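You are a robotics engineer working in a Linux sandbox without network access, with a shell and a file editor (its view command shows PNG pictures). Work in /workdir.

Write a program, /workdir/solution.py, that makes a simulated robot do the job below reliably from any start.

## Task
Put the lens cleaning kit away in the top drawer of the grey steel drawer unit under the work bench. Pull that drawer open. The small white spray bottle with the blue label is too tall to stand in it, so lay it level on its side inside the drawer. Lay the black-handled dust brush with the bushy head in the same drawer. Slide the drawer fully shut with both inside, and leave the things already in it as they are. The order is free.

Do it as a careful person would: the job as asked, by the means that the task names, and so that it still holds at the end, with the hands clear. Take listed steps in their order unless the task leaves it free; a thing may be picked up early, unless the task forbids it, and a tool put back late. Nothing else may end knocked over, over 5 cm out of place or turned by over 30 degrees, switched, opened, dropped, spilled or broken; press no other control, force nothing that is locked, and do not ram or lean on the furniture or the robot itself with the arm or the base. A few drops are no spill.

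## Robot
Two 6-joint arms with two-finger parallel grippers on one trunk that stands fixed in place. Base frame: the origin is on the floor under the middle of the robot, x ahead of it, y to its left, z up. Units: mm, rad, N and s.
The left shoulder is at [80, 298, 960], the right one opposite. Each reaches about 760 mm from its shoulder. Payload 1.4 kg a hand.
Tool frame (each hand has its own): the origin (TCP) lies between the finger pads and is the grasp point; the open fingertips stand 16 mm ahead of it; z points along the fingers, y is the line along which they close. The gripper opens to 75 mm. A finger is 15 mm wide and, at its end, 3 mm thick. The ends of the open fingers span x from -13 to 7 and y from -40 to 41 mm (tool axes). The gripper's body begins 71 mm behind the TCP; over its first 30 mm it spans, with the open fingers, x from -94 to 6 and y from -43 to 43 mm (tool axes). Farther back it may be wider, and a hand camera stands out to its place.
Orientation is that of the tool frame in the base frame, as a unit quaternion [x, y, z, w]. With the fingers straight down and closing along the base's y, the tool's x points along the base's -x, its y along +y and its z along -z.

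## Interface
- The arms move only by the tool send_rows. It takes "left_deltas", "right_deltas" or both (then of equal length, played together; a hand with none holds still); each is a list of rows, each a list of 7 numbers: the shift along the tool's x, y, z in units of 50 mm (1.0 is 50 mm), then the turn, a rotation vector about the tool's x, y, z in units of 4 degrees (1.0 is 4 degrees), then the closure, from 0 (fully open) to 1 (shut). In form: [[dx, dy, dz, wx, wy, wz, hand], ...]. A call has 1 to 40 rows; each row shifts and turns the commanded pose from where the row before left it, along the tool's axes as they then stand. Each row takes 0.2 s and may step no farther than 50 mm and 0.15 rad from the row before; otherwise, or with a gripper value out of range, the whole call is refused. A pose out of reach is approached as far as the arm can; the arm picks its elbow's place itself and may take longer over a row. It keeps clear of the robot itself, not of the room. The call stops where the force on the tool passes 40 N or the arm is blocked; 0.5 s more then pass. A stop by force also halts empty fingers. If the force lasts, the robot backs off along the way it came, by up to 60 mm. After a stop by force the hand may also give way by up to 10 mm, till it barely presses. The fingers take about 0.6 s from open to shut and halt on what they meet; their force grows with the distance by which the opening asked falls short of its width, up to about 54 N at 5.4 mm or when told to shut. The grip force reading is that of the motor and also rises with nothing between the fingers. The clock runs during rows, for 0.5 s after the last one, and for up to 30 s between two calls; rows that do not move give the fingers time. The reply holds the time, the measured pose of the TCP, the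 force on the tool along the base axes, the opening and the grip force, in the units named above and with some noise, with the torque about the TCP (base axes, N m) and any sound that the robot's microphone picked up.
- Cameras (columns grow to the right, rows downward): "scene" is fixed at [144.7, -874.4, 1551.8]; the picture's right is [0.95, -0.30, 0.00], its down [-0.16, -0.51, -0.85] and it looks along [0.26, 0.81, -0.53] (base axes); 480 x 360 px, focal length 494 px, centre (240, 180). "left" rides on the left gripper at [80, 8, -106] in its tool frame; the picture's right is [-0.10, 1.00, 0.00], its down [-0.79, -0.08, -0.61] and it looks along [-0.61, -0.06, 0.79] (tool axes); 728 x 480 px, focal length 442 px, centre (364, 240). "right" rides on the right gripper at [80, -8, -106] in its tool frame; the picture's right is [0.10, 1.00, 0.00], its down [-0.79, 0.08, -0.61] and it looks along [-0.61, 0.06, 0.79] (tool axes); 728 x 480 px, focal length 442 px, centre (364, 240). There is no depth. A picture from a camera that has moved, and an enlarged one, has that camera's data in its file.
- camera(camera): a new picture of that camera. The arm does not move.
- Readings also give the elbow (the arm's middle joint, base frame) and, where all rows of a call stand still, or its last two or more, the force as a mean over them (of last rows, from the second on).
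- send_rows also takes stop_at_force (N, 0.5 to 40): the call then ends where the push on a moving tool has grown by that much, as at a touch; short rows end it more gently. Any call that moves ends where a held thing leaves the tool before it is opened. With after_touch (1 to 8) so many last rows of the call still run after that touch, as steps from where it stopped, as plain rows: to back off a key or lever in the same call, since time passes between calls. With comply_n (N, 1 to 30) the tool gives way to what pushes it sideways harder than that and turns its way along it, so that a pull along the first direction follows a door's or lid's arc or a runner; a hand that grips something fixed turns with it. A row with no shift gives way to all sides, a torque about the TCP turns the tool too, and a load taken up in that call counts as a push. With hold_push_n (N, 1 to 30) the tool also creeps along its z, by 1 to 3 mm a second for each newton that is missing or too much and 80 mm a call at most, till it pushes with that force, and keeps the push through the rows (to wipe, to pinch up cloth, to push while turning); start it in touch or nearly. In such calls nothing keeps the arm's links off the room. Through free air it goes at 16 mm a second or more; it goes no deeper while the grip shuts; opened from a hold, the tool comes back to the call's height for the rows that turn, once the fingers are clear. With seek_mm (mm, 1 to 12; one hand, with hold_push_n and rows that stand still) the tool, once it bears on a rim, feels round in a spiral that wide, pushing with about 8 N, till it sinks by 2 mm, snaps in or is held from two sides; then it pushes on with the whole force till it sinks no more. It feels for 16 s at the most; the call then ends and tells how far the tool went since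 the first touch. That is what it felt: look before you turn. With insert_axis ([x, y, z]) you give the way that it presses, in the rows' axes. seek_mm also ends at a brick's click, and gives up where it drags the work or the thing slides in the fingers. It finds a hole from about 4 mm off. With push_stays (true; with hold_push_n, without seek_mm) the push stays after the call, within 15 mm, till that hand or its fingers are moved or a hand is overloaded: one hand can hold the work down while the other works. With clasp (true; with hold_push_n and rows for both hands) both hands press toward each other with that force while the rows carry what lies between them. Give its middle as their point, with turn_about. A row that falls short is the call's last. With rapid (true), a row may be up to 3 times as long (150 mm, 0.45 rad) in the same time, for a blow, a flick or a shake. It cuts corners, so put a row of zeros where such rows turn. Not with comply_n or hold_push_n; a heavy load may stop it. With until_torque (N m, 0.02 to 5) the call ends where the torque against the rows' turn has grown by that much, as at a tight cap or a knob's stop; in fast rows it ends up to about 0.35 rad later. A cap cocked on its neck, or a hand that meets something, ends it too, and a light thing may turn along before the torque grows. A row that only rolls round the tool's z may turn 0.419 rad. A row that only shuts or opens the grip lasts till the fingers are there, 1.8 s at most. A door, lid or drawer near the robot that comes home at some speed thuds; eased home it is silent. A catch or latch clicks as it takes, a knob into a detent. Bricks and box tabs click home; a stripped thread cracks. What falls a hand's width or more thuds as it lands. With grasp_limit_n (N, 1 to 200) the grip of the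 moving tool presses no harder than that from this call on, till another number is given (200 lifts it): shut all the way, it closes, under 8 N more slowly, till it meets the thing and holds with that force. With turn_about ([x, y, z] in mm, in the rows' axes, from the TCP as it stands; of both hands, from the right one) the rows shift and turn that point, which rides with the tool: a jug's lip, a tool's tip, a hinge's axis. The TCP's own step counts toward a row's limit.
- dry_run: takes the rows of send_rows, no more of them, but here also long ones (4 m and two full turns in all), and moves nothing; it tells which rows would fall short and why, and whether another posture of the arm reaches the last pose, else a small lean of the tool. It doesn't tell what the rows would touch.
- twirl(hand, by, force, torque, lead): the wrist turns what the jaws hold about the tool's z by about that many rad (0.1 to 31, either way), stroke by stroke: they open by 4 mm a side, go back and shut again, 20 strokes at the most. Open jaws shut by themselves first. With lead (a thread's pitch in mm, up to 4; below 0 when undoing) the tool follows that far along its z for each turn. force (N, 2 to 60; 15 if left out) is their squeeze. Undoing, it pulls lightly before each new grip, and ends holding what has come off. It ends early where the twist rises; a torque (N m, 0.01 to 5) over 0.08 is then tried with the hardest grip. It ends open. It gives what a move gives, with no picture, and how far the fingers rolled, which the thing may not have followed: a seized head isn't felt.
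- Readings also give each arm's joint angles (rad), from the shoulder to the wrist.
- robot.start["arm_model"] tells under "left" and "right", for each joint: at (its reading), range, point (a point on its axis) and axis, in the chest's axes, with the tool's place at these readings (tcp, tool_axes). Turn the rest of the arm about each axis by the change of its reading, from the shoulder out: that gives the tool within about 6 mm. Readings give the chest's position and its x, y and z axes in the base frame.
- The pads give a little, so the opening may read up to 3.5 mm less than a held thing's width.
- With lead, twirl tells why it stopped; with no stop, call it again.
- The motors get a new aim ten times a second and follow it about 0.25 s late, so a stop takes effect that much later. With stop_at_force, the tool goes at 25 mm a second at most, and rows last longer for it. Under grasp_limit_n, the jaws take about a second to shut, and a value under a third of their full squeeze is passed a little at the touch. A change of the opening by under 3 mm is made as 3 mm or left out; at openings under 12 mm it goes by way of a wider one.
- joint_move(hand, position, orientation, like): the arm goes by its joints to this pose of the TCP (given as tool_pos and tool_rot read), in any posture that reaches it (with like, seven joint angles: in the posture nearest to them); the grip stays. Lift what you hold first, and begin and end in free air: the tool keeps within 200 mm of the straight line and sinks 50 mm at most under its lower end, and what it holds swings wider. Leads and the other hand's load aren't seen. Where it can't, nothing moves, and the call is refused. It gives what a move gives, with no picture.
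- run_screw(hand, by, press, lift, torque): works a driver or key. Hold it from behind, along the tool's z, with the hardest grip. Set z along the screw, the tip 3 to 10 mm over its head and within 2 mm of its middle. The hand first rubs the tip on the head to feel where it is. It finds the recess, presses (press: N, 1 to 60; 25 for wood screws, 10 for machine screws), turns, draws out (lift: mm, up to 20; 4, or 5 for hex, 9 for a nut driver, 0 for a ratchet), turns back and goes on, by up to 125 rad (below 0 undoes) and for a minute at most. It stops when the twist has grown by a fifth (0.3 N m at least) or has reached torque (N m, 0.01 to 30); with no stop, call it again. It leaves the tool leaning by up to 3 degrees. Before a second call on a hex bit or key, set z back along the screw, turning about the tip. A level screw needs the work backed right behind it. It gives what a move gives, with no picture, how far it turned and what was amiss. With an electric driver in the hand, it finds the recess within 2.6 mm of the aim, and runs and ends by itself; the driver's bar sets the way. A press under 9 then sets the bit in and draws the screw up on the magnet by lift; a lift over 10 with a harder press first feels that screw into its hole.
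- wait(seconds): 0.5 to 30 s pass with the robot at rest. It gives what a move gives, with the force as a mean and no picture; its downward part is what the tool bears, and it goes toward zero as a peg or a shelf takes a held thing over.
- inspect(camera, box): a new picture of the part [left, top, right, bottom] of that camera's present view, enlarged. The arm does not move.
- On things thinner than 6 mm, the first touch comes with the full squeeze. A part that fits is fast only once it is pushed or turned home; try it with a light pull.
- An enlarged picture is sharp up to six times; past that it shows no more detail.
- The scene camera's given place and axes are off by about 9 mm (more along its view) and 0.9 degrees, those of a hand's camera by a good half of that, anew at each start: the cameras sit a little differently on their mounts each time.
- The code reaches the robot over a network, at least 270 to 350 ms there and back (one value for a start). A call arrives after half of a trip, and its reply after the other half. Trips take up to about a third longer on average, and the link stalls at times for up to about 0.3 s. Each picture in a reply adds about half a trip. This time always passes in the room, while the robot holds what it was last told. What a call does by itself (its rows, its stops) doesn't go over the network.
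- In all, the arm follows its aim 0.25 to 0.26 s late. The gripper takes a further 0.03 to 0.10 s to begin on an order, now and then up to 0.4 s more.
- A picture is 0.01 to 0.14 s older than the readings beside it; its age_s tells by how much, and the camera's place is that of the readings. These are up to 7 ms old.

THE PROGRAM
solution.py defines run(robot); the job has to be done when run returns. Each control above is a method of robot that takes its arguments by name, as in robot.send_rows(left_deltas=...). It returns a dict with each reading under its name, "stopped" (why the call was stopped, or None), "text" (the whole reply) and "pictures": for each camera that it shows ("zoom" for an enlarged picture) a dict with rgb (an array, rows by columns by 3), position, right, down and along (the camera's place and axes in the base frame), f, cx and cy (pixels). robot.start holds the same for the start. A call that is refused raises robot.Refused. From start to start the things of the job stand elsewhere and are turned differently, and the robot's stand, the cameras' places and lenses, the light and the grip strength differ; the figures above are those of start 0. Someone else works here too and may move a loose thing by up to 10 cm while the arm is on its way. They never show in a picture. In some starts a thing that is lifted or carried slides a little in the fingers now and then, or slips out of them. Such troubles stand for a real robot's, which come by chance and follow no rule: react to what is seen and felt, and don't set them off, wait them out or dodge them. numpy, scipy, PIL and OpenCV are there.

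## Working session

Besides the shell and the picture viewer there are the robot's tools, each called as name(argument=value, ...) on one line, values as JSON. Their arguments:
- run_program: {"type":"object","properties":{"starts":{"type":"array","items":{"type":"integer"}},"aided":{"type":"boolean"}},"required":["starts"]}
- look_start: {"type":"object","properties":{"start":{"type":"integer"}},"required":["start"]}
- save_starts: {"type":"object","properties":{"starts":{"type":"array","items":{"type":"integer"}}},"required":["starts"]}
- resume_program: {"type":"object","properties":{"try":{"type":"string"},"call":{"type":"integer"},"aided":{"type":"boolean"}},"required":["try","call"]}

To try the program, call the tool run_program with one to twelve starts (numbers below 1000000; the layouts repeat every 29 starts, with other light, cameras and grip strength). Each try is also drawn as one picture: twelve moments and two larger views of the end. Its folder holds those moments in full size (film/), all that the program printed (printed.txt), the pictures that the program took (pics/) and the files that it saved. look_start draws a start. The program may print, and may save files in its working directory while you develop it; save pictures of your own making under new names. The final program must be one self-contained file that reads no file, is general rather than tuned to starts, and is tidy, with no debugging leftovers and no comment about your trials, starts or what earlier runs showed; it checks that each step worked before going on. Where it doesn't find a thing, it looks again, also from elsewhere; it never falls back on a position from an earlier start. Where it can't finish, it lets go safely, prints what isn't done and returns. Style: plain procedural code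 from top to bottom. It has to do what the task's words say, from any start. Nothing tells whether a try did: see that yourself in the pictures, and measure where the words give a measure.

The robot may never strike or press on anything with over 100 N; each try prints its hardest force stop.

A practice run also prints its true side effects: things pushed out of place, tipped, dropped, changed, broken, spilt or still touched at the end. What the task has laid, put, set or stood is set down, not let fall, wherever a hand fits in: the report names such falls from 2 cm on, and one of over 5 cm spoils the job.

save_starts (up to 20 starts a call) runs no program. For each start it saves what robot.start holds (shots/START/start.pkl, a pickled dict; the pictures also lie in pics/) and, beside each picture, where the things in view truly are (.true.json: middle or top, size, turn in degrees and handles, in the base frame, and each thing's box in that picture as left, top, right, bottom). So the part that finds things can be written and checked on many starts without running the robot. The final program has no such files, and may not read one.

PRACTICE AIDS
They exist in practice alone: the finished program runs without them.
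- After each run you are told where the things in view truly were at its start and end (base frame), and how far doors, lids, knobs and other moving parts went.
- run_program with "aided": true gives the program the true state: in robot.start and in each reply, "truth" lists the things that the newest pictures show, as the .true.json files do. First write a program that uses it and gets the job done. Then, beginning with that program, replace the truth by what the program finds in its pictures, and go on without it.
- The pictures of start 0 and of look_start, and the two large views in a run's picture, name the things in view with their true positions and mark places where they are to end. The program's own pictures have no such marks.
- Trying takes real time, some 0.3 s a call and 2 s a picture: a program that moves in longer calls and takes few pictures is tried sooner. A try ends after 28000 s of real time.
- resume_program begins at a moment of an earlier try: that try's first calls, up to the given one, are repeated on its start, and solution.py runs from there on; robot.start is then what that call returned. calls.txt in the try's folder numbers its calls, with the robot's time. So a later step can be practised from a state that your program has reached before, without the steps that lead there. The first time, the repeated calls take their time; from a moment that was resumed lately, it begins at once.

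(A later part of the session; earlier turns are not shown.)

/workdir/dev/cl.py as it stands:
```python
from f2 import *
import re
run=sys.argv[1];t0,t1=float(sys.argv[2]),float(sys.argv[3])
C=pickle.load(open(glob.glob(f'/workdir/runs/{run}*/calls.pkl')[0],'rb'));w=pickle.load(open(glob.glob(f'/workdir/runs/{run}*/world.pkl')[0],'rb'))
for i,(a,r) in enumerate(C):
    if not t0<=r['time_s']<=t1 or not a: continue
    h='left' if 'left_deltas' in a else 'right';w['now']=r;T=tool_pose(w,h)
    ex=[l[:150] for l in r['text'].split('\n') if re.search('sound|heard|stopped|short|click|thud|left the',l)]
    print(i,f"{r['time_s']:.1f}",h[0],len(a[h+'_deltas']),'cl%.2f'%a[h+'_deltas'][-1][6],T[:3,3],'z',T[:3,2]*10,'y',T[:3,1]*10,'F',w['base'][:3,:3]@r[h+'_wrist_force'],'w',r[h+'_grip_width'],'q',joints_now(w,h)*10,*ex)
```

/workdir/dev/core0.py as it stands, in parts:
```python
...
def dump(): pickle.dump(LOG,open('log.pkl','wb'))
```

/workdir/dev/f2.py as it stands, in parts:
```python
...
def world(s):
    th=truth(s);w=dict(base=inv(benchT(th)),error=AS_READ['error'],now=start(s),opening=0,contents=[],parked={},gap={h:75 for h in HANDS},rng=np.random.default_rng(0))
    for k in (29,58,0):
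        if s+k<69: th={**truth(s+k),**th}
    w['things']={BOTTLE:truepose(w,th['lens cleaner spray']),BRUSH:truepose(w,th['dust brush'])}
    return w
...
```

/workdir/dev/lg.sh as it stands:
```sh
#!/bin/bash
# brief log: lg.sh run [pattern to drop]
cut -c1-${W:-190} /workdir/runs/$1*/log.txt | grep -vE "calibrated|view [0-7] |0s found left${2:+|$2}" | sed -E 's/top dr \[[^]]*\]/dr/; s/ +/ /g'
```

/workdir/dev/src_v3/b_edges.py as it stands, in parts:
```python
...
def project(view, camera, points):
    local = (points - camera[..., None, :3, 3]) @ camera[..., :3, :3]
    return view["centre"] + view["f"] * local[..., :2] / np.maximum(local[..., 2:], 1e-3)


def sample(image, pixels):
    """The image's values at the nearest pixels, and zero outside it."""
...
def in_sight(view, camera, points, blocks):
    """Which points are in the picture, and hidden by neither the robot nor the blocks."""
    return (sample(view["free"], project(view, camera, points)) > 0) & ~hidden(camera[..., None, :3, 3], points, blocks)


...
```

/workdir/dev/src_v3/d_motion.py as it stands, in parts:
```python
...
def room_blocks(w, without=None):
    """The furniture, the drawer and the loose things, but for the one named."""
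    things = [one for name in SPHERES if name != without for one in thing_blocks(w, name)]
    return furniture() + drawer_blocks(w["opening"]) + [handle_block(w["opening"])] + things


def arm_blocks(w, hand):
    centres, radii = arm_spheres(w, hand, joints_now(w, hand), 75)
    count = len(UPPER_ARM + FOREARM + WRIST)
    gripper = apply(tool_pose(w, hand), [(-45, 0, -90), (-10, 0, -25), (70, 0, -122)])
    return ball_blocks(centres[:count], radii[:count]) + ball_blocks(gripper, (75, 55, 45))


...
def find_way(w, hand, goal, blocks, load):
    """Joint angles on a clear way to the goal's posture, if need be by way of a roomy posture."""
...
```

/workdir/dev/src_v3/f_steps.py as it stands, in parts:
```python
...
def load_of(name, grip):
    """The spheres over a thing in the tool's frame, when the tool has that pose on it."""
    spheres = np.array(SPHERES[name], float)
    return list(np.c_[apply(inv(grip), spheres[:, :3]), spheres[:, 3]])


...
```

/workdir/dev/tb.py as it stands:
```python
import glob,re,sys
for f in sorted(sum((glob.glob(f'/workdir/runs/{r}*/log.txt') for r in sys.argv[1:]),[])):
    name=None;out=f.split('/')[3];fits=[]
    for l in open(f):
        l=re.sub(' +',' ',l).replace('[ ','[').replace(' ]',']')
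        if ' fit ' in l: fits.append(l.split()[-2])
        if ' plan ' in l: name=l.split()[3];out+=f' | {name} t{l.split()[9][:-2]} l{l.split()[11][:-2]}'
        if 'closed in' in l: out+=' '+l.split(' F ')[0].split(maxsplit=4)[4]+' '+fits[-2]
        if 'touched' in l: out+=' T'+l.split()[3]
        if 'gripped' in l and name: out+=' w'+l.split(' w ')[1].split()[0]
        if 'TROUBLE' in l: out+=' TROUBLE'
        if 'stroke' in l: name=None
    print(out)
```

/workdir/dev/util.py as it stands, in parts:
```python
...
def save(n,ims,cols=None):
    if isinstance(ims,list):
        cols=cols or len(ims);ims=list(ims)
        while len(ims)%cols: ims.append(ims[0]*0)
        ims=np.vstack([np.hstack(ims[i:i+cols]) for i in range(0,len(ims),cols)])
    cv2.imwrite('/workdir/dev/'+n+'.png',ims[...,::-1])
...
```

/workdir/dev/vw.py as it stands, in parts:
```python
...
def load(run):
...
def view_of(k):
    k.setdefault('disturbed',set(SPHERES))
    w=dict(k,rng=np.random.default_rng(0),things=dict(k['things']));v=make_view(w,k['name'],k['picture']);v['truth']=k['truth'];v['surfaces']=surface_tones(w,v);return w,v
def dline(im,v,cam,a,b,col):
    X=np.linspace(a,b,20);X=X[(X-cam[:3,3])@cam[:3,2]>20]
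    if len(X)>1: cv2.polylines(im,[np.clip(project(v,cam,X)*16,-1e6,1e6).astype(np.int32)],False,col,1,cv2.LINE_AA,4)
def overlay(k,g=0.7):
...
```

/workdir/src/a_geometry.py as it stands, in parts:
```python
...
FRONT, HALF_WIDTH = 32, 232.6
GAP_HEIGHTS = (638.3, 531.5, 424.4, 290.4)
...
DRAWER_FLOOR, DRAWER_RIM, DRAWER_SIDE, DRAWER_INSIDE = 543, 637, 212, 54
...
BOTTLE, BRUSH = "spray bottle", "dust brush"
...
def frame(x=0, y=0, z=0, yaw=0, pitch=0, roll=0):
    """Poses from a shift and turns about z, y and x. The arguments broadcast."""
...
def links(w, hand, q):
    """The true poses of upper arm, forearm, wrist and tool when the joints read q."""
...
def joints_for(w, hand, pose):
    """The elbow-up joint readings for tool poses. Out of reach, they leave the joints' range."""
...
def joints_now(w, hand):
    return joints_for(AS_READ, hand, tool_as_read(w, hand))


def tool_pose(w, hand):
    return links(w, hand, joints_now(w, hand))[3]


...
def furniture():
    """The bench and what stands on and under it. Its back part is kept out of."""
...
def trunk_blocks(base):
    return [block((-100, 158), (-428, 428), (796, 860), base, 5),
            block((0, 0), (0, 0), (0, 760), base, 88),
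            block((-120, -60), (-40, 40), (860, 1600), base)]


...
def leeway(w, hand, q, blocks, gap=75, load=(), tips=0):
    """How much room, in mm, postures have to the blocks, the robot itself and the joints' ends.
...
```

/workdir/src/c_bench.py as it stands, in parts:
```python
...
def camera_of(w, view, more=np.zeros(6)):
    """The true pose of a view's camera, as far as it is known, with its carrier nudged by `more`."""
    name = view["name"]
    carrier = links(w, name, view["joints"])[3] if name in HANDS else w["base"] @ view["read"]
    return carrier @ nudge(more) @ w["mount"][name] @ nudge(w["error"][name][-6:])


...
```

run_program(starts=[15,25,27,88,89,90,91,92,93,94,95,106], aided=true)

```text
start 15: the program ran to its end; ended at 429 s after 216 calls; force stops 0; side effects: none; picture: runs/017_start15/film.png
truly, at the start (base frame, mm): top drawer middle [704.0, -275.0, 560.0], slid to 0.0 (shut 0.0, open 380.0); lens cleaner spray middle [749.0, -98.0, 801.0], turned 146.0 degrees; dust brush middle [533.0, -191.0, 756.0], turned -153.0 degrees
truly, at the end (base frame, mm): top drawer middle [704.0, -274.0, 560.0], slid to 0.3 (shut 0.0, open 380.0)
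truly, parts that move: top drawer slides from 0 (shut) to 380 (open) mm: 0 at the start, 0 to 313.8 on the way, 0.3 at the end; lens cleaner pump head slides from 0 (shut) to 5 (open) mm: -0 at the start, -0 to -0 on the way, -0 at the end; second drawer slides from 0 (shut) to 380 (open) mm: 0 at the start, 0 to 0 on the way, 0 at the end; third drawer slides from 0 (shut) to 380 (open) mm: 0 at the start, 0 to 0 on the way, 0 at the end; red card case lid turns from 0 (shut) to 125 (open) degrees: -0 at the start, -0 to -0 on the way, -0 at the end; shutter button slides from 0 (shut) to 2 (open) mm: -0 at the start, -0 to -0 on the way, -0 at the end; right cupboard door turns from 0 (shut) to 128 (open) degrees: 118 at the start, 118 to 118 on the way, 118 at the end; camera power dial turns from 0 (shut) to 45 (open) degrees: 0 at the start, 0 to 0 on the way, 0 at the end

start 25: the program ran to its end; ended at 590 s after 283 calls; force stops 0; side effects: none; picture: runs/017_start25/film.png
truly, at the start (base frame, mm): top drawer middle [748.0, 23.0, 560.0], slid to 0.0 (shut 0.0, open 380.0); lens cleaner spray middle [594.0, 128.0, 801.0], turned 91.0 degrees; dust brush middle [594.0, -79.0, 756.0], turned -127.0 degrees; lens cleaner pump head middle [594.0, 128.0, 875.0], slid to -0.0 (shut 0.0, open 5.0)
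truly, at the end (base frame, mm): top drawer middle [748.0, 23.0, 560.0], slid to -0.0 (shut 0.0, open 380.0); lens cleaner spray middle [718.0, 79.0, 563.0], turned 2.0 degrees; dust brush middle [781.0, 18.0, 559.0], turned -91.0 degrees
truly, parts that move: top drawer slides from 0 (shut) to 380 (open) mm: 0 at the start, 0 to 314.6 on the way, -0 at the end; lens cleaner pump head slides from 0 (shut) to 5 (open) mm: -0 at the start, -0 to -0 on the way, -0 at the end; second drawer slides from 0 (shut) to 380 (open) mm: 0 at the start, 0 to 0 on the way, 0 at the end; third drawer slides from 0 (shut) to 380 (open) mm: 0 at the start, 0 to 0 on the way, 0 at the end; red card case lid turns from 0 (shut) to 125 (open) degrees: -0 at the start, -0 to -0 on the way, -0 at the end; camera power dial turns from 0 (shut) to 45 (open) degrees: 0 at the start, 0 to 0 on the way, 0 at the end; shutter button slides from 0 (shut) to 2 (open) mm: -0 at the start, -0 to -0 on the way, -0 at the end; cupboard wing latch turns from 0 (shut) to 90 (open) degrees: 90 at the start, 90 to 90 on the way, 90 at the end
Moving the drawer: the left hand is held back.

start 27: the program ran to its end; ended at 443 s after 210 calls; force stops 0; side effects: none; picture: runs/017_start27/film.png
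truly, at the start (base frame, mm): top drawer middle [450.0, -469.0, 560.0], slid to 0.0 (shut 0.0, open 380.0); lens cleaner spray middle [638.0, -315.0, 801.0], turned -172.0 degrees; dust brush middle [384.0, -405.0, 756.0], turned -9.0 degrees; small lens hood middle [403.0, -561.0, 757.0], turned -165.0 degrees; lens cleaner pump head middle [638.0, -315.0, 875.0], slid to -0.0 (shut 0.0, open 5.0); pen middle [331.0, -582.0, 745.0], turned -91.0 degrees; gear log book middle [223.0, -632.0, 746.0], turned -179.0 degrees; camera battery middle [546.0, -540.0, 750.0], turned -155.0 degrees; cupboard wing latch middle [635.0, -535.0, 1172.0], turned to 90.0 degrees (shut 0.0, open 90.0); camera lens cap middle [458.0, -654.0, 772.0], turned -175.0 degrees
truly, at the end (base frame, mm): top drawer middle [450.0, -469.0, 560.0], slid to 0.2 (shut 0.0, open 380.0)
truly, parts that move: top drawer slides from 0 (shut) to 380 (open) mm: 0 at the start, 0 to 317.5 on the way, 0.2 at the end; lens cleaner pump head slides from 0 (shut) to 5 (open) mm: -0 at the start, -0 to -0 on the way, -0 at the end; cupboard wing latch turns from 0 (shut) to 90 (open) degrees: 90 at the start, 90 to 90 on the way, 90 at the end; shutter button slides from 0 (shut) to 2 (open) mm: -0 at the start, -0 to -0 on the way, -0 at the end; second drawer slides from 0 (shut) to 380 (open) mm: 0 at the start, 0 to 0 on the way, 0 at the end; third drawer slides from 0 (shut) to 380 (open) mm: 0 at the start, 0 to 0 on the way, 0 at the end; red card case lid turns from 0 (shut) to 125 (open) degrees: -0 at the start, -0 to -0 on the way, -0 at the end; right cupboard door turns from 0 (shut) to 128 (open) degrees: 118 at the start, 118 to 118 on the way, 118 at the end

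start 88: the program ran to its end; ended at 503 s after 248 calls; force stops 0; side effects: none; picture: runs/017_start88/film.png
truly, at the start (base frame, mm): top drawer middle [758.0, 8.0, 560.0], slid to 0.0 (shut 0.0, open 380.0); lens cleaner spray middle [689.0, 18.0, 801.0], turned -176.0 degrees; dust brush middle [644.0, -147.0, 756.0], turned 103.0 degrees; lens cleaner pump head middle [689.0, 18.0, 875.0], slid to -0.0 (shut 0.0, open 5.0)
truly, at the end (base frame, mm): top drawer middle [758.0, 8.0, 560.0], slid to 0.0 (shut 0.0, open 380.0)
truly, parts that move: top drawer slides from 0 (shut) to 380 (open) mm: 0 at the start, 0 to 316.7 on the way, 0 at the end; lens cleaner pump head slides from 0 (shut) to 5 (open) mm: -0 at the start, -0 to -0 on the way, -0 at the end; second drawer slides from 0 (shut) to 380 (open) mm: 0 at the start, 0 to 0 on the way, 0 at the end; third drawer slides from 0 (shut) to 380 (open) mm: 0 at the start, 0 to 0 on the way, 0 at the end; red card case lid turns from 0 (shut) to 125 (open) degrees: -0 at the start, -0 to -0 on the way, -0 at the end; shutter button slides from 0 (shut) to 2 (open) mm: -0 at the start, -0 to -0 on the way, -0 at the end; camera battery door turns from 0 (shut) to 120 (open) degrees: 0 at the start, 0 to 0 on the way, 0 at the end; right cupboard door turns from 0 (shut) to 128 (open) degrees: 118 at the start, 118 to 118 on the way, 118 at the end

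start 89: the program ran to its end; ended at 441 s after 208 calls; force stops 0; side effects: none; picture: runs/017_start89/film.png
truly, at the start (base frame, mm): top drawer middle [700.0, 200.0, 560.0], slid to 0.0 (shut 0.0, open 380.0); lens cleaner spray middle [554.0, 121.0, 801.0], turned -35.0 degrees; dust brush middle [693.0, 94.0, 756.0], turned 62.0 degrees; ultra-wide lens front cap middle [331.0, 689.0, 799.0], turned -73.0 degrees; ultra-wide lens focus ring middle [331.0, 689.0, 787.0], turned to 0.0 degrees (shut 0.0, open 120.0); ultra-wide lens middle [331.0, 689.0, 771.0], turned -73.0 degrees; ultra-wide lens aperture ring middle [331.0, 689.0, 760.0], turned to 0.0 degrees (shut 0.0, open 51.0); rear lens cap middle [331.0, 689.0, 747.0], turned -73.0 degrees; reportage lens middle [353.0, 803.0, 786.0], turned -40.0 degrees; lens cleaner pump head middle [554.0, 121.0, 875.0], slid to -0.0 (shut 0.0, open 5.0); rear lens cap middle [353.0, 803.0, 747.0], turned -40.0 degrees; right cupboard door middle [683.0, 521.0, 990.0], turned to 118.0 degrees (shut 0.0, open 128.0)
truly, at the end (base frame, mm): top drawer middle [700.0, 200.0, 560.0], slid to 0.1 (shut 0.0, open 380.0); lens cleaner spray middle [702.0, 121.0, 563.0], turned 42.0 degrees; dust brush middle [686.0, 235.0, 550.0], turned -5.0 degrees
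truly, parts that move: top drawer slides from 0 (shut) to 380 (open) mm: 0 at the start, 0 to 312.8 on the way, 0.1 at the end; ultra-wide lens focus ring turns from 0 (shut) to 120 (open) degrees: 0 at the start, 0 to 0 on the way, 0 at the end; ultra-wide lens aperture ring turns from 0 (shut) to 51 (open) degrees: 0 at the start, 0 to 0 on the way, 0 at the end; lens cleaner pump head slides from 0 (shut) to 5 (open) mm: -0 at the start, -0 to -0 on the way, -0 at the end; right cupboard door turns from 0 (shut) to 128 (open) degrees: 118 at the start, 118 to 118 on the way, 118 at the end; second drawer slides from 0 (shut) to 380 (open) mm: 0 at the start, 0 to 0 on the way, 0 at the end; third drawer slides from 0 (shut) to 380 (open) mm: 0 at the start, 0 to 0 on the way, 0 at the end; red card case lid turns from 0 (shut) to 125 (open) degrees: -0 at the start, -0 to -0 on the way, -0 at the end

start 90: the program ran to its end; ended at 498 s after 247 calls; force stops 0; side effects: none; picture: runs/017_start90/film.png
truly, at the start (base frame, mm): top drawer middle [716.0, -249.0, 560.0], slid to 0.0 (shut 0.0, open 380.0); lens cleaner spray middle [675.0, -53.0, 801.0], turned -25.0 degrees; dust brush middle [594.0, -184.0, 756.0], turned -110.0 degrees; gear log book middle [641.0, -518.0, 746.0], turned -140.0 degrees; lens cleaner pump head middle [675.0, -53.0, 875.0], slid to -0.0 (shut 0.0, open 5.0)
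truly, at the end (base frame, mm): top drawer middle [716.0, -249.0, 560.0], slid to 0.2 (shut 0.0, open 380.0)
truly, parts that move: top drawer slides from 0 (shut) to 380 (open) mm: 0 at the start, 0 to 313.5 on the way, 0.2 at the end; lens cleaner pump head slides from 0 (shut) to 5 (open) mm: -0 at the start, -0 to -0 on the way, -0 at the end; second drawer slides from 0 (shut) to 380 (open) mm: 0 at the start, 0 to 0 on the way, 0 at the end; third drawer slides from 0 (shut) to 380 (open) mm: 0 at the start, 0 to 0 on the way, 0 at the end; red card case lid turns from 0 (shut) to 125 (open) degrees: -0 at the start, -0 to -0 on the way, -0 at the end; camera power dial turns from 0 (shut) to 45 (open) degrees: 0 at the start, 0 to 0 on the way, 0 at the end; cupboard wing latch turns from 0 (shut) to 90 (open) degrees: 90 at the start, 90 to 90 on the way, 90 at the end; right cupboard door turns from 0 (shut) to 128 (open) degrees: 118 at the start, 118 to 118 on the way, 118 at the end
Putting the spray bottle away: the left arm was stopped (stopped in row 8 (left hand): the held thing left the tool).
Putting the spray bottle away: the left arm was stopped (stopped in row 40 (left hand): the held thing left the tool).

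start 91: the program ran to its end; ended at 571 s after 267 calls; force stops 0; side effects: none; picture: runs/017_start91/film.png
truly, at the start (base frame, mm): top drawer middle [754.0, 4.0, 560.0], slid to 0.0 (shut 0.0, open 380.0); lens cleaner spray middle [713.0, 180.0, 801.0], turned -154.0 degrees; dust brush middle [643.0, -138.0, 756.0], turned -8.0 degrees; lens cleaner pump head middle [713.0, 180.0, 875.0], slid to -0.0 (shut 0.0, open 5.0)
truly, at the end (base frame, mm): top drawer middle [754.0, 4.0, 560.0], slid to -0.0 (shut 0.0, open 380.0)
truly, parts that move: top drawer slides from 0 (shut) to 380 (open) mm: 0 at the start, 0 to 313.4 on the way, -0 at the end; lens cleaner pump head slides from 0 (shut) to 5 (open) mm: -0 at the start, -0 to -0 on the way, -0 at the end; second drawer slides from 0 (shut) to 380 (open) mm: 0 at the start, 0 to 0 on the way, 0 at the end; third drawer slides from 0 (shut) to 380 (open) mm: 0 at the start, 0 to 0 on the way, 0 at the end; red card case lid turns from 0 (shut) to 125 (open) degrees: -0 at the start, -0 to -0 on the way, -0 at the end; cupboard wing latch turns from 0 (shut) to 90 (open) degrees: 90 at the start, 90 to 90 on the way, 90 at the end; right cupboard door turns from 0 (shut) to 128 (open) degrees: 118 at the start, 118 to 118 on the way, 118 at the end; shutter button slides from 0 (shut) to 2 (open) mm: -0 at the start, -0 to -0 on the way, -0 at the end

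start 92: the program ran to its end; ended at 424 s after 193 calls; force stops 0; side effects: none; picture: runs/017_start92/film.png
truly, at the start (base frame, mm): top drawer middle [767.0, 42.0, 560.0], slid to 0.0 (shut 0.0, open 380.0); lens cleaner spray middle [550.0, 83.0, 801.0], turned 58.0 degrees; dust brush middle [730.0, -103.0, 756.0], turned -81.0 degrees; lens cleaner pump head middle [550.0, 83.0, 875.0], slid to -0.0 (shut 0.0, open 5.0)
truly, at the end (base frame, mm): top drawer middle [453.0, 15.0, 560.0], slid to 315.2 (shut 0.0, open 380.0); lens cleaner spray middle [370.0, 16.0, 563.0], turned 27.0 degrees; drawers drawer4 top [476.0, 17.0, 544.0], turned -85.0 degrees; dust brush middle [782.0, -32.0, 753.0], turned -61.0 degrees
truly, parts that move: top drawer slides from 0 (shut) to 380 (open) mm: 0 at the start, 0 to 315.2 on the way, 315.2 at the end; lens cleaner pump head slides from 0 (shut) to 5 (open) mm: -0 at the start, -0 to -0 on the way, -0 at the end; second drawer slides from 0 (shut) to 380 (open) mm: 0 at the start, 0 to 0 on the way, 0 at the end; third drawer slides from 0 (shut) to 380 (open) mm: 0 at the start, 0 to 0 on the way, 0 at the end; red card case lid turns from 0 (shut) to 125 (open) degrees: -0 at the start, -0 to -0 on the way, -0 at the end; cupboard wing latch turns from 0 (shut) to 90 (open) degrees: 90 at the start, 90 to 90 on the way, 90 at the end; shutter button slides from 0 (shut) to 2 (open) mm: -0 at the start, -0 to -0 on the way, -0 at the end; camera battery door turns from 0 (shut) to 120 (open) degrees: 0 at the start, 0 to 0 on the way, 0 at the end
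Putting the dust brush away: no hand can reach the dust brush.
Putting the dust brush away: no hand can reach the dust brush.
Putting the dust brush away: no hand can reach the dust brush.
Putting the dust brush away: no hand can reach the dust brush.
Putting the dust brush away: no hand can reach the dust brush.
Putting the dust brush away: no hand can reach the dust brush.
Putting the dust brush away: no hand can reach the dust brush.
Giving up: the dust brush doesn't get into the drawer. Not done: laying the dust brush in the drawer, shutting the drawer on both things.

start 93: the program ran to its end; ended at 512 s after 244 calls; force stops 0; side effects: none; picture: runs/017_start93/film.png
truly, at the start (base frame, mm): top drawer middle [787.0, 64.0, 560.0], slid to 0.0 (shut 0.0, open 380.0); lens cleaner spray middle [702.0, 145.0, 801.0], turned 67.0 degrees; dust brush middle [679.0, -168.0, 756.0], turned -11.0 degrees; lens cleaner pump head middle [702.0, 145.0, 875.0], slid to -0.0 (shut 0.0, open 5.0)
truly, at the end (base frame, mm): top drawer middle [787.0, 64.0, 560.0], slid to 0.0 (shut 0.0, open 380.0)
truly, parts that move: top drawer slides from 0 (shut) to 380 (open) mm: 0 at the start, 0 to 315.8 on the way, 0 at the end; lens cleaner pump head slides from 0 (shut) to 5 (open) mm: -0 at the start, -0 to -0 on the way, -0 at the end; second drawer slides from 0 (shut) to 380 (open) mm: 0 at the start, 0 to 0 on the way, 0 at the end; third drawer slides from 0 (shut) to 380 (open) mm: 0 at the start, 0 to 0 on the way, 0 at the end; red card case lid turns from 0 (shut) to 125 (open) degrees: -0 at the start, -0 to -0 on the way, -0 at the end; camera power dial turns from 0 (shut) to 45 (open) degrees: 0 at the start, 0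 to 0 on the way, 0 at the end; right cupboard door turns from 0 (shut) to 128 (open) degrees: 118 at the start, 118 to 118 on the way, 118 at the end; camera battery door turns from 0 (shut) to 120 (open) degrees: 0 at the start, 0 to 0 on the way, 0 at the end

start 94: the program ran to its end; ended at 486 s after 225 calls; force stops 0; side effects: none; picture: runs/017_start94/film.png
truly, at the start (base frame, mm): top drawer middle [664.0, 212.0, 560.0], slid to 0.0 (shut 0.0, open 380.0); lens cleaner spray middle [572.0, 259.0, 801.0], turned 147.0 degrees; dust brush middle [655.0, 93.0, 756.0], turned 142.0 degrees; lens cleaner pump head middle [572.0, 259.0, 875.0], slid to -0.0 (shut 0.0, open 5.0); cupboard wing latch middle [602.0, 399.0, 1172.0], turned to 90.0 degrees (shut 0.0, open 90.0); camera battery middle [661.0, 331.0, 750.0], turned -27.0 degrees; right cupboard door middle [641.0, 532.0, 990.0], turned to 118.0 degrees (shut 0.0, open 128.0)
truly, at the end (base frame, mm): top drawer middle [664.0, 212.0, 560.0], slid to 0.1 (shut 0.0, open 380.0); lens cleaner spray middle [592.0, 306.0, 563.0], turned -3.0 degrees; dust brush middle [705.0, 189.0, 558.0], turned 180.0 degrees; reportage lens front cap middle [306.0, 808.0, 829.0], turned -39.0 degrees; wide-angle lens front cap middle [194.0, 797.0, 841.0], turned -27.0 degrees; ultra-wide lens front cap middle [287.0, 694.0, 799.0], turned -72.0 degrees; ultra-wide lens focus ring middle [287.0, 694.0, 787.0], turned to 0.0 degrees (shut 0.0, open 120.0); reportage lens focus ring middle [306.0, 808.0, 799.0], turned to 0.0 degrees (shut 0.0, open 120.0); reportage lens middle [306.0, 808.0, 786.0], turned -39.0 degrees; ultra-wide lens middle [287.0, 694.0, 771.0], turned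 -72.0 degrees; wide-angle lens focus ring middle [194.0, 797.0, 804.0], turned to 0.0 degrees (shut 0.0, open 120.0); right cupboard door middle [641.0, 532.0, 990.0], turned to 118.0 degrees (shut 0.0, open 128.0); wide-angle lens middle [194.0, 797.0, 792.0], turned -27.0 degrees; ultra-wide lens aperture ring middle [287.0, 694.0, 760.0], turned to 0.0 degrees (shut 0.0, open 51.0); cupboard wing latch middle [602.0, 399.0, 1172.0], turned to 90.0 degrees (shut 0.0, open 90.0); left cupboard door middle [324.0, 1084.0, 990.0], turned to 0.0 degrees (shut 0.0, open 125.0)
truly, parts that move: top drawer slides from 0 (shut) to 380 (open) mm: 0 at the start, 0 to 311.6 on the way, 0.1 at the end; lens cleaner pump head slides from 0 (shut) to 5 (open) mm: -0 at the start, -0 to -0 on the way, -0 at the end; cupboard wing latch turns from 0 (shut) to 90 (open) degrees: 90 at the start, 90 to 90 on the way, 90 at the end; right cupboard door turns from 0 (shut) to 128 (open) degrees: 118 at the start, 118 to 118 on the way, 118 at the end; second drawer slides from 0 (shut) to 380 (open) mm: 0 at the start, 0 to 0 on the way, 0 at the end; third drawer slides from 0 (shut) to 380 (open) mm: 0 at the start, 0 to 0 on the way, 0 at the end; red card case lid turns from 0 (shut) to 125 (open) degrees: -0 at the start, -0 to -0 on the way, -0 at the end; shutter button slides from 0 (shut) to 2 (open) mm: -0 at the start, -0 to -0 on the way, -0 at the end

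start 95: the program ran to its end; ended at 509 s after 254 calls; force stops 0; side effects: none; picture: runs/017_start95/film.png
truly, at the start (base frame, mm): top drawer middle [651.0, 284.0, 560.0], slid to 0.0 (shut 0.0, open 380.0); lens cleaner spray middle [611.0, 254.0, 801.0], turned -1.0 degrees; dust brush middle [702.0, -6.0, 756.0], turned -53.0 degrees; lens cleaner pump head middle [611.0, 254.0, 875.0], slid to -0.0 (shut 0.0, open 5.0); camera battery middle [647.0, 403.0, 750.0], turned -26.0 degrees; cupboard wing latch middle [587.0, 470.0, 1172.0], turned to 90.0 degrees (shut 0.0, open 90.0)
truly, at the end (base frame, mm): top drawer middle [651.0, 283.0, 560.0], slid to 0.2 (shut 0.0, open 380.0); lens cleaner spray middle [570.0, 343.0, 563.0], turned 21.0 degrees; dust brush middle [655.0, 271.0, 555.0], turned -74.0 degrees; wide-angle lens front cap middle [176.0, 864.0, 841.0], turned -26.0 degrees; wide-angle lens focus ring middle [176.0, 864.0, 804.0], turned to 0.0 degrees (shut 0.0, open 120.0); reportage lens front cap middle [288.0, 876.0, 829.0], turned -38.0 degrees; ultra-wide lens front cap middle [269.0, 762.0, 799.0], turned -71.0 degrees; wide-angle lens middle [176.0, 864.0, 792.0], turned -26.0 degrees; ultra-wide lens focus ring middle [269.0, 762.0, 787.0], turned to 0.0 degrees (shut 0.0, open 120.0); reportage lens focus ring middle [288.0, 876.0, 799.0], turned to 0.0 degrees (shut 0.0, open 120.0); ultra-wide lens middle [269.0, 762.0, 771.0], turned -71.0 degrees; reportage lens middle [288.0, 876.0, 786.0], turned -38.0 degrees; ultra-wide lens aperture ring middle [269.0, 762.0, 760.0], turned to 0.0 degrees (shut 0.0, open 51.0)
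truly, parts that move: top drawer slides from 0 (shut) to 380 (open) mm: 0 at the start, 0 to 314.7 on the way, 0.2 at the end; lens cleaner pump head slides from 0 (shut) to 5 (open) mm: -0 at the start, -0 to -0 on the way, -0 at the end; cupboard wing latch turns from 0 (shut) to 90 (open) degrees: 90 at the start, 90 to 90 on the way, 90 at the end; right cupboard door turns from 0 (shut) to 128 (open) degrees: 118 at the start, 118 to 118 on the way, 118 at the end; ultra-wide lens focus ring turns from 0 (shut) to 120 (open) degrees: 0 at the start, 0 to 0 on the way, 0 at the end; ultra-wide lens aperture ring turns from 0 (shut) to 51 (open) degrees: 0 at the start, 0 to 0 on the way, 0 at the end; reportage lens focus ring turns from 0 (shut) to 120 (open) degrees: 0 at the start, 0 to 0 on the way, 0 at the end; wide-angle lens focus ring turns from 0 (shut) to 120 (open) degrees: 0 at the start, 0 to 0 on the way, 0 at the end

start 106: the program ran to its end; ended at 511 s after 252 calls; force stops 0; side effects: none; picture: runs/017_start106/film.png
truly, at the start (base frame, mm): top drawer middle [711.0, 279.0, 560.0], slid to 0.0 (shut 0.0, open 380.0); lens cleaner spray middle [579.0, 182.0, 801.0], turned 159.0 degrees; dust brush middle [701.0, 22.0, 756.0], turned 99.0 degrees; ultra-wide lens front cap middle [332.0, 760.0, 799.0], turned -72.0 degrees; ultra-wide lens focus ring middle [332.0, 760.0, 787.0], turned to 0.0 degrees (shut 0.0, open 120.0); ultra-wide lens middle [332.0, 760.0, 771.0], turned -72.0 degrees; ultra-wide lens aperture ring middle [332.0, 760.0, 760.0], turned to 0.0 degrees (shut 0.0, open 51.0); lens cleaner pump head middle [579.0, 182.0, 875.0], slid to -0.0 (shut 0.0, open 5.0); rear lens cap middle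 [332.0, 760.0, 747.0], turned -72.0 degrees
truly, at the end (base frame, mm): top drawer middle [711.0, 279.0, 560.0], slid to 0.2 (shut 0.0, open 380.0); lens cleaner spray middle [682.0, 267.0, 563.0], turned -115.0 degrees; dust brush middle [627.0, 381.0, 559.0], turned -135.0 degrees
truly, parts that move: top drawer slides from 0 (shut) to 380 (open) mm: 0 at the start, 0 to 314.9 on the way, 0.2 at the end; ultra-wide lens focus ring turns from 0 (shut) to 120 (open) degrees: 0 at the start, 0 to 0 on the way, 0 at the end; ultra-wide lens aperture ring turns from 0 (shut) to 51 (open) degrees: 0 at the start, 0 to 0 on the way, 0 at the end; lens cleaner pump head slides from 0 (shut) to 5 (open) mm: -0 at the start, -0 to -0 on the way, -0 at the end; second drawer slides from 0 (shut) to 380 (open) mm: 0 at the start, 0 to 0 on the way, 0 at the end; third drawer slides from 0 (shut) to 380 (open) mm: 0 at the start, 0 to 0 on the way, 0 at the end; red card case lid turns from 0 (shut) to 125 (open) degrees: -0 at the start, -0 to -0 on the way, -0 at the end; right cupboard door turns from 0 (shut) to 128 (open) degrees: 118 at the start, 118 to 118 on the way, 118 at the end
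```

```bash
cd /workdir/dev && python3 tb.py 017; ./lg.sh 017_start90 "creep|fit" | cut -c1-150 | grep -A28 "plan" | head -34; python3 cl.py 017_start90 0 999 | grep -B2 -A1 "left the" | cut -c1-150; grep -B6 -A3 BLOCKED ../runs/017_start25/log.txt | cut -c1-150
```

```text
017_start106 | spray t-20 l-0 [1. -4.5 -6.3] 0.42 w39.4 T1.1 | dust t-45 l28 [3.3 -0.5 -3.6] 0.84 T-0.3 w13.6 | dust t-24 l21 [0.3 -1.3 -0.5] 0.94 T-1.2 w13.2 T-0.5
017_start15 | spray t-20 l0 [0.2 -1.8 2.2] 0.68 w38.9 T-3.3 | dust t-12 l0 [3.9 -3.6 -0.8] 0.94 T-5.3 w13.3 T-3.7
017_start25 | spray t-20 l0 [-0.2 1.6 -5.6] 0.85 w39.2 T1.4 | dust t-12 l-21 [-4.6 0. 1.3] 0.99 T-1.7 w13.2 T0.9
017_start27 | spray t-20 l0 [0.8 -8.8 -0.4] 0.71 w38.6 T-1.5 | dust t0 l0 [2.4 -0.3 -0.1] 0.95 T-2.4 w14.8 T-0.9
017_start88 | spray t-32 l-0 [0.5 0.1 1.] 0.51 w38.8 T-3.5 | dust t12 l-21 [-5.5 -0.5 1.7] 0.83 T0.5 w14.0 T5.7
017_start89 | spray t-20 l0 [1.2 1.3 -2.7] 0.63 w38.6 T-1.5 | dust t45 l-20 [-1.1 3.3 -0.1] 0.89 T-1.9 w13.2 T2.8
017_start90 | spray t-20 l0 [0.1 -5.1 -2.] 0.82 w39.2 TROUBLE TROUBLE | spray t-20 l0 [1.8 -3.1 -6.] 0.84 w39.0 T-0.1 | dust t-24 l-7 [3.2 -0.1 -1.5] 0.92 T-3.5 w13.3 T-2.0
017_start91 | spray t-32 l0 None 0.3 | spray t-32 l0 [-1.5 -4.2 0.9] 0.8 w39.0 T-0.0 | dust t36 l-0 [-1.2 1.1 0.8] 0.99 T-3.4 w13.5 T-2.1
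017_start92 | spray t-20 l-0 [0.4 -7.8 -0.7] 0.39 w39.0 T-1.2 | dust t-12 l42 None 0.0 TROUBLE TROUBLE TROUBLE TROUBLE TROUBLE TROUBLE TROUBLE
017_start93 | spray t-32 l0 [-1.2 -0.2 0.5] 0.73 w39.0 T-2.7 | dust t45 l0 [-7.1 -0.3 7.2] 0.98 T1.4 w14.8 T1.5
017_start94 | spray t-32 l-0 None 0.22 | spray t-32 l-0 [-2.7 2.1 6.4] 0.38 w38.8 T-2.8 | dust t-45 l21 [0.3 2. 1.6] 0.59 T-3.8 w13.3 T0.3
017_start95 | spray t-32 l-0 [0. 0.8 -0.9] 0.49 w38.9 T-2.6 | dust t45 l35 [-9.8 -1.6 8.5] 0.84 T5.4 w14.6 | dust t24 l21 [0.8 4.4 1.5] 1.0 T0.9 w14.0 T2.0
160s plan left spray bottle 14.0 along 0.0 tilt -20.0 lean 0.0 off 0.0 F [3.3 2.6 1.9] w 74.9
 view 15 left dr 313.1 lens c [ 39.2 103.7 801. ] 0 dust b [ 78.8 -45.2 756. ] 0
169s closed in left [ 0.1 -5.1 -2. ] F [3.7 2. 1.8] w 74.9
181s gripped left [-0.3 0.7 -0.1] F [-3.7 -1. 1. ] w 39.2
186s berth left 31.0 [-156. -10. 563.] -90.0 F [10.2 3.2 -4.9] w 39.0
191s TROUBLE left the left arm was stopped (stopped in row 8 (left hand): the held thing left the tool) F [0.1 0.4 0. ] w 16.0 stopped in row 8 (left 
204s TROUBLE left the left arm was stopped (stopped in row 40 (left hand): the held thing left the tool) F [ 1. 0.4 -0.5] w 0.0 stopped in row 40 (lef
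 view 16 left dr 313.1 lens c [ 8.6 180.6 801. ] 0 dust b [ 78.8 -45.2 756. ] 0
 view 17 left dr 313.1 lens c [ 8.6 180.6 801. ] 0 dust b [ 78.8 -45.2 756. ] 0
225s examined left spray bottle [ 1.8 -1.2 -0.3] F [ -5. -10.1 -0.2] w 75.0
225s survey left 0.1 ['dust brush', 'spray bottle'] F [ -5. -10.1 -0.2] w 75.0
 view 18 left dr 313.1 lens c [ 8.6 180.6 801. ] 0 dust b [ 78.8 -45.2 756. ] 0
231s examined left spray bottle [4.4 2. 0.1] F [-2.6 -0.7 -2.4] w 75.0
231s plan left spray bottle 14.2 along 0.0 tilt -20.0 lean 0.0 off 0.0 F [-2.6 -0.7 -2.4] w 75.0
 view 19 left dr 313.1 lens c [ 8.6 180.6 801. ] 0 dust b [ 78.8 -45.2 756. ] 0
239s closed in left [ 1.8 -3.1 -6. ] F [-10.4 -1. 2.9] w 75.0
252s gripped left [-0.8 0.4 -0.5] F [-2.5 -1.2 0.9] w 39.0
257s berth left 31.0 [-156. -10. 563.] -90.0 F [ 0.1 0.2 -1.4] w 39.0
289s touched left -0.1 F [-4.6 0.1 4.8] w 39.0
 view 20 left dr 313.1 lens c [-151.4 -8. 563. ] 90 dust b [ 78.8 -45.2 756. ] 0
305s examined left spray bottle [ 4.9 -2.5 -0.6] F [ 4.8 0.4 -3.9] w 75.0
 view 21 right dr 313.1 lens c [-151.4 -8. 563. ] 90 dust b [ 78.8 -45.2 756. ] 0
322s examined right dust brush [-5.3 2. -0. ] F [-3.8 -8.8 -0.6] w 75.0
322s plan right dust brush 26.7 along 2.4 tilt -24.0 lean -7.0 off -0.0 F [-3.8 -8.8 -0.6] w 75.0
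 view 22 right dr 313.1 lens c [-151.4 -8. 563. ] 90 dust b [ 78.8 -45.2 756. ] 0
331s closed in right [ 3.2 -0.1 -1.5] F [-1.4 -1.5 0.5] w 75.0
348s touched right -3.5 F [ 0.4 -0.5 3.3] w 54.1
353s gripped right [ 1.1 3.1 -3.6] F [-3.6 -4.3 3.9] w 13.3
357s berth right 10.7 [-76. 10. 553.] -90.0 F [ 6.4 10.1 -2.2] w 13.3
391s touched right -2.0 F [-1.4 -7.6 7.2] w 13.3
 view 23 right dr 313.4 lens c [-152.2 -7.3 563. ] 90 dust b [-74.4 18.3 559. ] 0
410s examined right dust brush [-0.8 6.6 0.4] F [-1.1 5.3 -1.1] w 75.0
410s stroke left 10 [-317. 0. 595.] [ -2. 0. 595.] F [ 1.3 -0.2 -1.2] w 75.0
442s gripped left [-0.4 -0.9 -1. ] F [0.2 0.4 1.4] w 9.8
45 185.1 l 4 cl1.00 [ 33.9 105.3 825.6] z [ 8.7  3.2 -3.8] y [-3.4  9.4  0. ] F [ 7.   1.1 -4.4] w 39.2 q [-5.3 12.2  9.7 -2.1  0.6 -0.3]
46 186.4 l 2 cl1.00 [ 38.6 106.6 842.4] z [ 8.8  3.2 -3.4] y [-3.4  9.4  0. ] F [10.2  3.2 -4.9] w 39.0 q [-5.3 12.   9.7 -2.3  0.6 -0.3]
47 191.1 l 40 cl1.00 [-36.9 104.6 879.3] z [ 6.7  4.4 -6. ] y [-6.1  7.8 -1.2] F [0.1 0.4 0. ] w 16.0 q [-5.2  9.3 11.2  2.1  2.3 -3.3] stopped in row
48 192.6 l 3 cl1.00 [-36.8 104.6 879.3] z [ 6.7  4.4 -6. ] y [-6.1  7.8 -1.2] F [0.5 0.6 0.2] w 16.0 q [-5.2  9.3 11.2  2.1  2.3 -3.3]
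49 204.0 l 40 cl1.00 [  6.5 167.8 910.2] z [ 8.2  4.3 -3.7] y [-5.   8.6 -1. ] F [ 1.   0.4 -0.5] w 0.0 q [-4.3 10.5  9.5 -0.3  1.  -1.5] stopped in r
50 205.5 l 3 cl1.00 [  6.5 168.  910. ] z [ 8.2  4.3 -3.7] y [-5.   8.6 -0.9] F [-0.6  0.1  0.3] w 0.0 q [-4.3 10.5  9.5 -0.3  1.  -1.5]
405s   creep right 8.4 9.6 F [-11.2  -9.7  10.9] w 13.2
405s touched right 0.9 F [-11.2  -9.7  10.9] w 13.2
      view 21 right top dr [-103.8    0.1  560. ] 314.6 lens c [-132.9   57.6  563. ] 90 dust b [-69.9  -5.4 559. ] 18
      fit dust brush [-72.6  -3.2 554.2] lies 0.94 1.0
422s examined right dust brush [4.4 6.8 1.2] F [-3.4 -5.3  3. ] w 75.0
422s stroke left 22 [-253.    0.  629.] [-114.9    0.   629. ] F [ 0.   1.3 -0.4] w 75.0
452s BLOCKED left [  2.1   1.3 -58. ] F [-0.8  2.2 37.4] w 60.2
454s eased left 296.0 F [ 0.2 -0.7 -0.1] w 60.0
      view 22 left top dr [-103.8    0.1  560. ] 314.6 lens c [-132.9   57.6  563. ] 90 dust b [-69.9  -5.4 559. ] 18
465s front left 320 139.0 expected 296.0 F [ 4.  -2.2 -0.9] w 75.0
```

```bash
cd /workdir/dev && export OMP_NUM_THREADS=1; grep -h -B1 "s front" ../runs/01[567]*/log.txt | grep -v "^--" | sed -E 's/ +/ /g' | awk '/view/{for(i=1;i<=NF;i++) if($i ~ /\]$/){t=$(i+1);break}; v=$2} /front/{printf "%s:%+.0f/%+.0f(%d) ", v, $4-t, $7-t, $5}'; echo; cat > r1.py <<'E'
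from f2 import *
C=pickle.load(open('/workdir/runs/017_start90/calls.pkl','rb'));w=pickle.load(open('/workdir/runs/017_start90/world.pkl','rb'))
w['opening']=315;w['things']={BOTTLE:frame(39,104,804,0,-np.pi/2),BRUSH:frame(78.8,-45,750,.5)}
w['now']=C[43][1];at=tool_pose(w,'left');grip=inv(w['things'][BOTTLE])@at;print(at[:3,3])
w['now']=C[48][1];w['gap']['left']=0
blocks=room_blocks(w,BOTTLE)+arm_blocks(w,'right');load=load_of(BOTTLE,grip)
goal=joints_for(w,'left',frame(z=90)@at);s=joints_now(w,'left')
print(leeway(w,'left',np.linspace(s,goal,10),blocks,16,load))
for _ in range(3):
    q=find_way(w,'left',goal,blocks,load);print(links(w,'left',q[::50])[3][:,:3,3].round().tolist())
print(np.array(C[49][0]['left_deltas'])[::4].round(2));print(C[47][1]['stopped']);print(C[49][1]['stopped'])
E
python3 r1.py; grep -n -A6 "191\." ../runs/017_start90/calls.txt | cut -c1-200 | head
```

```text
8:+5/+6(113) 8:+0/+5(127) 9:+3/+4(129) 27:-1/+0(140) 8:+2/+6(120) 8:+2/+6(137) 8:+2/+6(137) 9:+2/+8(121) 10:+3/+8(114) 8:+4/+6(114) 8:+5/+4(115) 9:+1/+9(140) 27:+14/-0(66) 28:-2/-0(120) 8:+5/+5(98) 8:+6/+7(141) 8:+2/+6(137) 8:+4/+6(114) 8:+0/+7(107) 8:+1/+4(76) 9:+23/+4(80) 10:+3/+18(128) 22:+0/+0(143) 8:+2/+6(132) 8:+2/+7(130) 8:+7/+6(137) 8:+0/+9(144) 9:+5/+5(143) 24:+2/+1(128) 8:-0/+7(133) 8:+3/+7(81) 8:+2/+5(117) 8:+5/+5(136) 8:+3/+5(112) 8:-4/+3(86) 9:-1/-1(81) 10:-19/+5(116) 22:+5/-19(139) 23:-27/+5(106) 8:-0/+3(130) 8:-4/+4(69) 9:-4/+4(142) 10:-1/+4(139) 22:-16/+1(118) 8:+2/+6(138) 8:+2/+6(136) 8:+5/+7(101) 9:+16/+9(127) 26:-0/+5(100) 8:-0/+3(115) 9:+3/+6(137) 8:-3/+5(129) 9:+6/+5(146) 21:+3/+4(109) 8:+5/+8(139) 8:+1/+6(122) 
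[ 38.9 106.9 804. ]
[71.5 70.4 70.6 71.5 72.5 73.8 75.3 76.9 78.9 81. ]
[[-37.0, 105.0, 879.0], [-163.0, 96.0, 806.0], [-201.0, -1.0, 811.0], [-213.0, -34.0, 836.0], [-233.0, 74.0, 840.0], [-180.0, 188.0, 821.0]]
[[-37.0, 105.0, 879.0], [-117.0, 79.0, 820.0], [-127.0, 113.0, 792.0], [-81.0, 149.0, 811.0], [-43.0, 104.0, 880.0], [-3.0, 68.0, 911.0]]
[[-37.0, 105.0, 879.0], [-23.0, 105.0, 881.0], [-9.0, 106.0, 883.0], [4.0, 107.0, 885.0], [16.0, 107.0, 888.0], [28.0, 107.0, 891.0]]
[[ 0.1 -0.1 -0.   0.3  0.1 -0.1  1. ]
 [ 0.2 -0.2 -0.   0.8  0.6 -0.1  1. ]
 [ 0.2 -0.2  0.   0.8  0.6  0.2  1. ]
 [ 0.2 -0.1  0.1  0.8  0.6  0.4  1. ]
 [ 0.1 -0.   0.1  0.7  0.4  0.6  1. ]
 [-0.1  0.3 -0.2 -0.9 -0.3 -0.3  1. ]
 [-0.2  0.3 -0.1 -0.8 -0.4 -0.4  1. ]
 [-0.2  0.3 -0.1 -0.8 -0.5 -0.4  1. ]
 [-0.3  0.2 -0.  -0.7 -0.7 -0.4  1. ]
 [-0.1 -0.4  0.1  0.2 -0.8  0.5  1. ]]
stopped in row 8 (left hand): the held thing left the tool; the commanded pose is now the measured one
stopped in row 40 (left hand): the held thing left the tool; the commanded pose is now the measured one
86:86 191.1 s send_rows
87-87 192.6 s send_rows
88-88 193.6 s joint_move
89-89 204.0 s send_rows
90-90 205.5 s send_rows
91-91 206.6 s joint_move
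92-92 208.5 s send_rows
```

```bash
cd /workdir/dev && export OMP_NUM_THREADS=1; cat > fr2.py <<'E'
from ds import *
def old(w,view):
    openings=np.arange(70, 400);x, y = np.meshgrid(FRONT - openings, np.arange(-225, 226, 10), indexing="ij")
    camera = camera_of(w, view)
    outline = np.dstack([x, y, np.where(camera[0, 3] < x, GAP_HEIGHTS[1], DRAWER_RIM)])
    visible = in_sight(view, camera, outline, furniture()[:2] + trunk_blocks(w["base"]))
    warmth, both = sample(view["warmth"], project(view, camera, outline)), visible[8:] & visible[:-8]
    step = (np.clip(warmth[8:] - warmth[:-8], -0.15, 0.15) * both).sum(1) / np.maximum(both.sum(1), 15)
    step = gaussian_filter1d(step, 2)
    return openings[step.argmax() + 4],step.max()
def cases():
  for f in sorted(glob.glob('/workdir/runs/01[5-9]*/views.pkl')):
    run=f.split('/')[3]
    for i,k in enumerate(load(run)):
        if 'opening_by_front' in k['caller']:
            t=[t for t in k['truth'] if t['name']=='top drawer']
            if t: yield run,i,k,t[0]['now']
if __name__=='__main__':
  ims=[];C=list(cases());pickle.dump(C,open('fronts.pkl','wb'))
  for run,i,k,t in C:
    w,v=view_of(k);o,s=old(w,v)
    if abs(o-t)>10:
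        cam=camera_of(w,v);print(run,i,t,o,round(s,3),cam[:3,3]);k['opening']=t;im=overlay(k)
        z=GAP_HEIGHTS[1] if cam[0,3]<FRONT-o else DRAWER_RIM;dline(im,v,cam,np.array([FRONT-o,-225,z]),np.array([FRONT-o,225,z]),(0,255,255));ims.append(cv2.resize(im,None,fx=.7,fy=.7,interpolation=cv2.INTER_AREA))
  save('a',ims,3)
E
python3 fr2.py
```

```text
015_start5 27 156.3 170 0.066 [-288.6  -86.   942.1]
016_start17 9 166.1 189 0.081 [-376.6  231.3 1075. ]
017_start25 10 314.6 296 0.117 [-364.8 -272.1 1059. ]
017_start25 23 145.0 118 0.106 [-209.2    4.9  951.4]
017_start88 22 156.0 140 0.119 [-178.2  211.2  998.7]
017_start91 9 310.9 327 0.128 [-334.2  -58.  1087. ]
```

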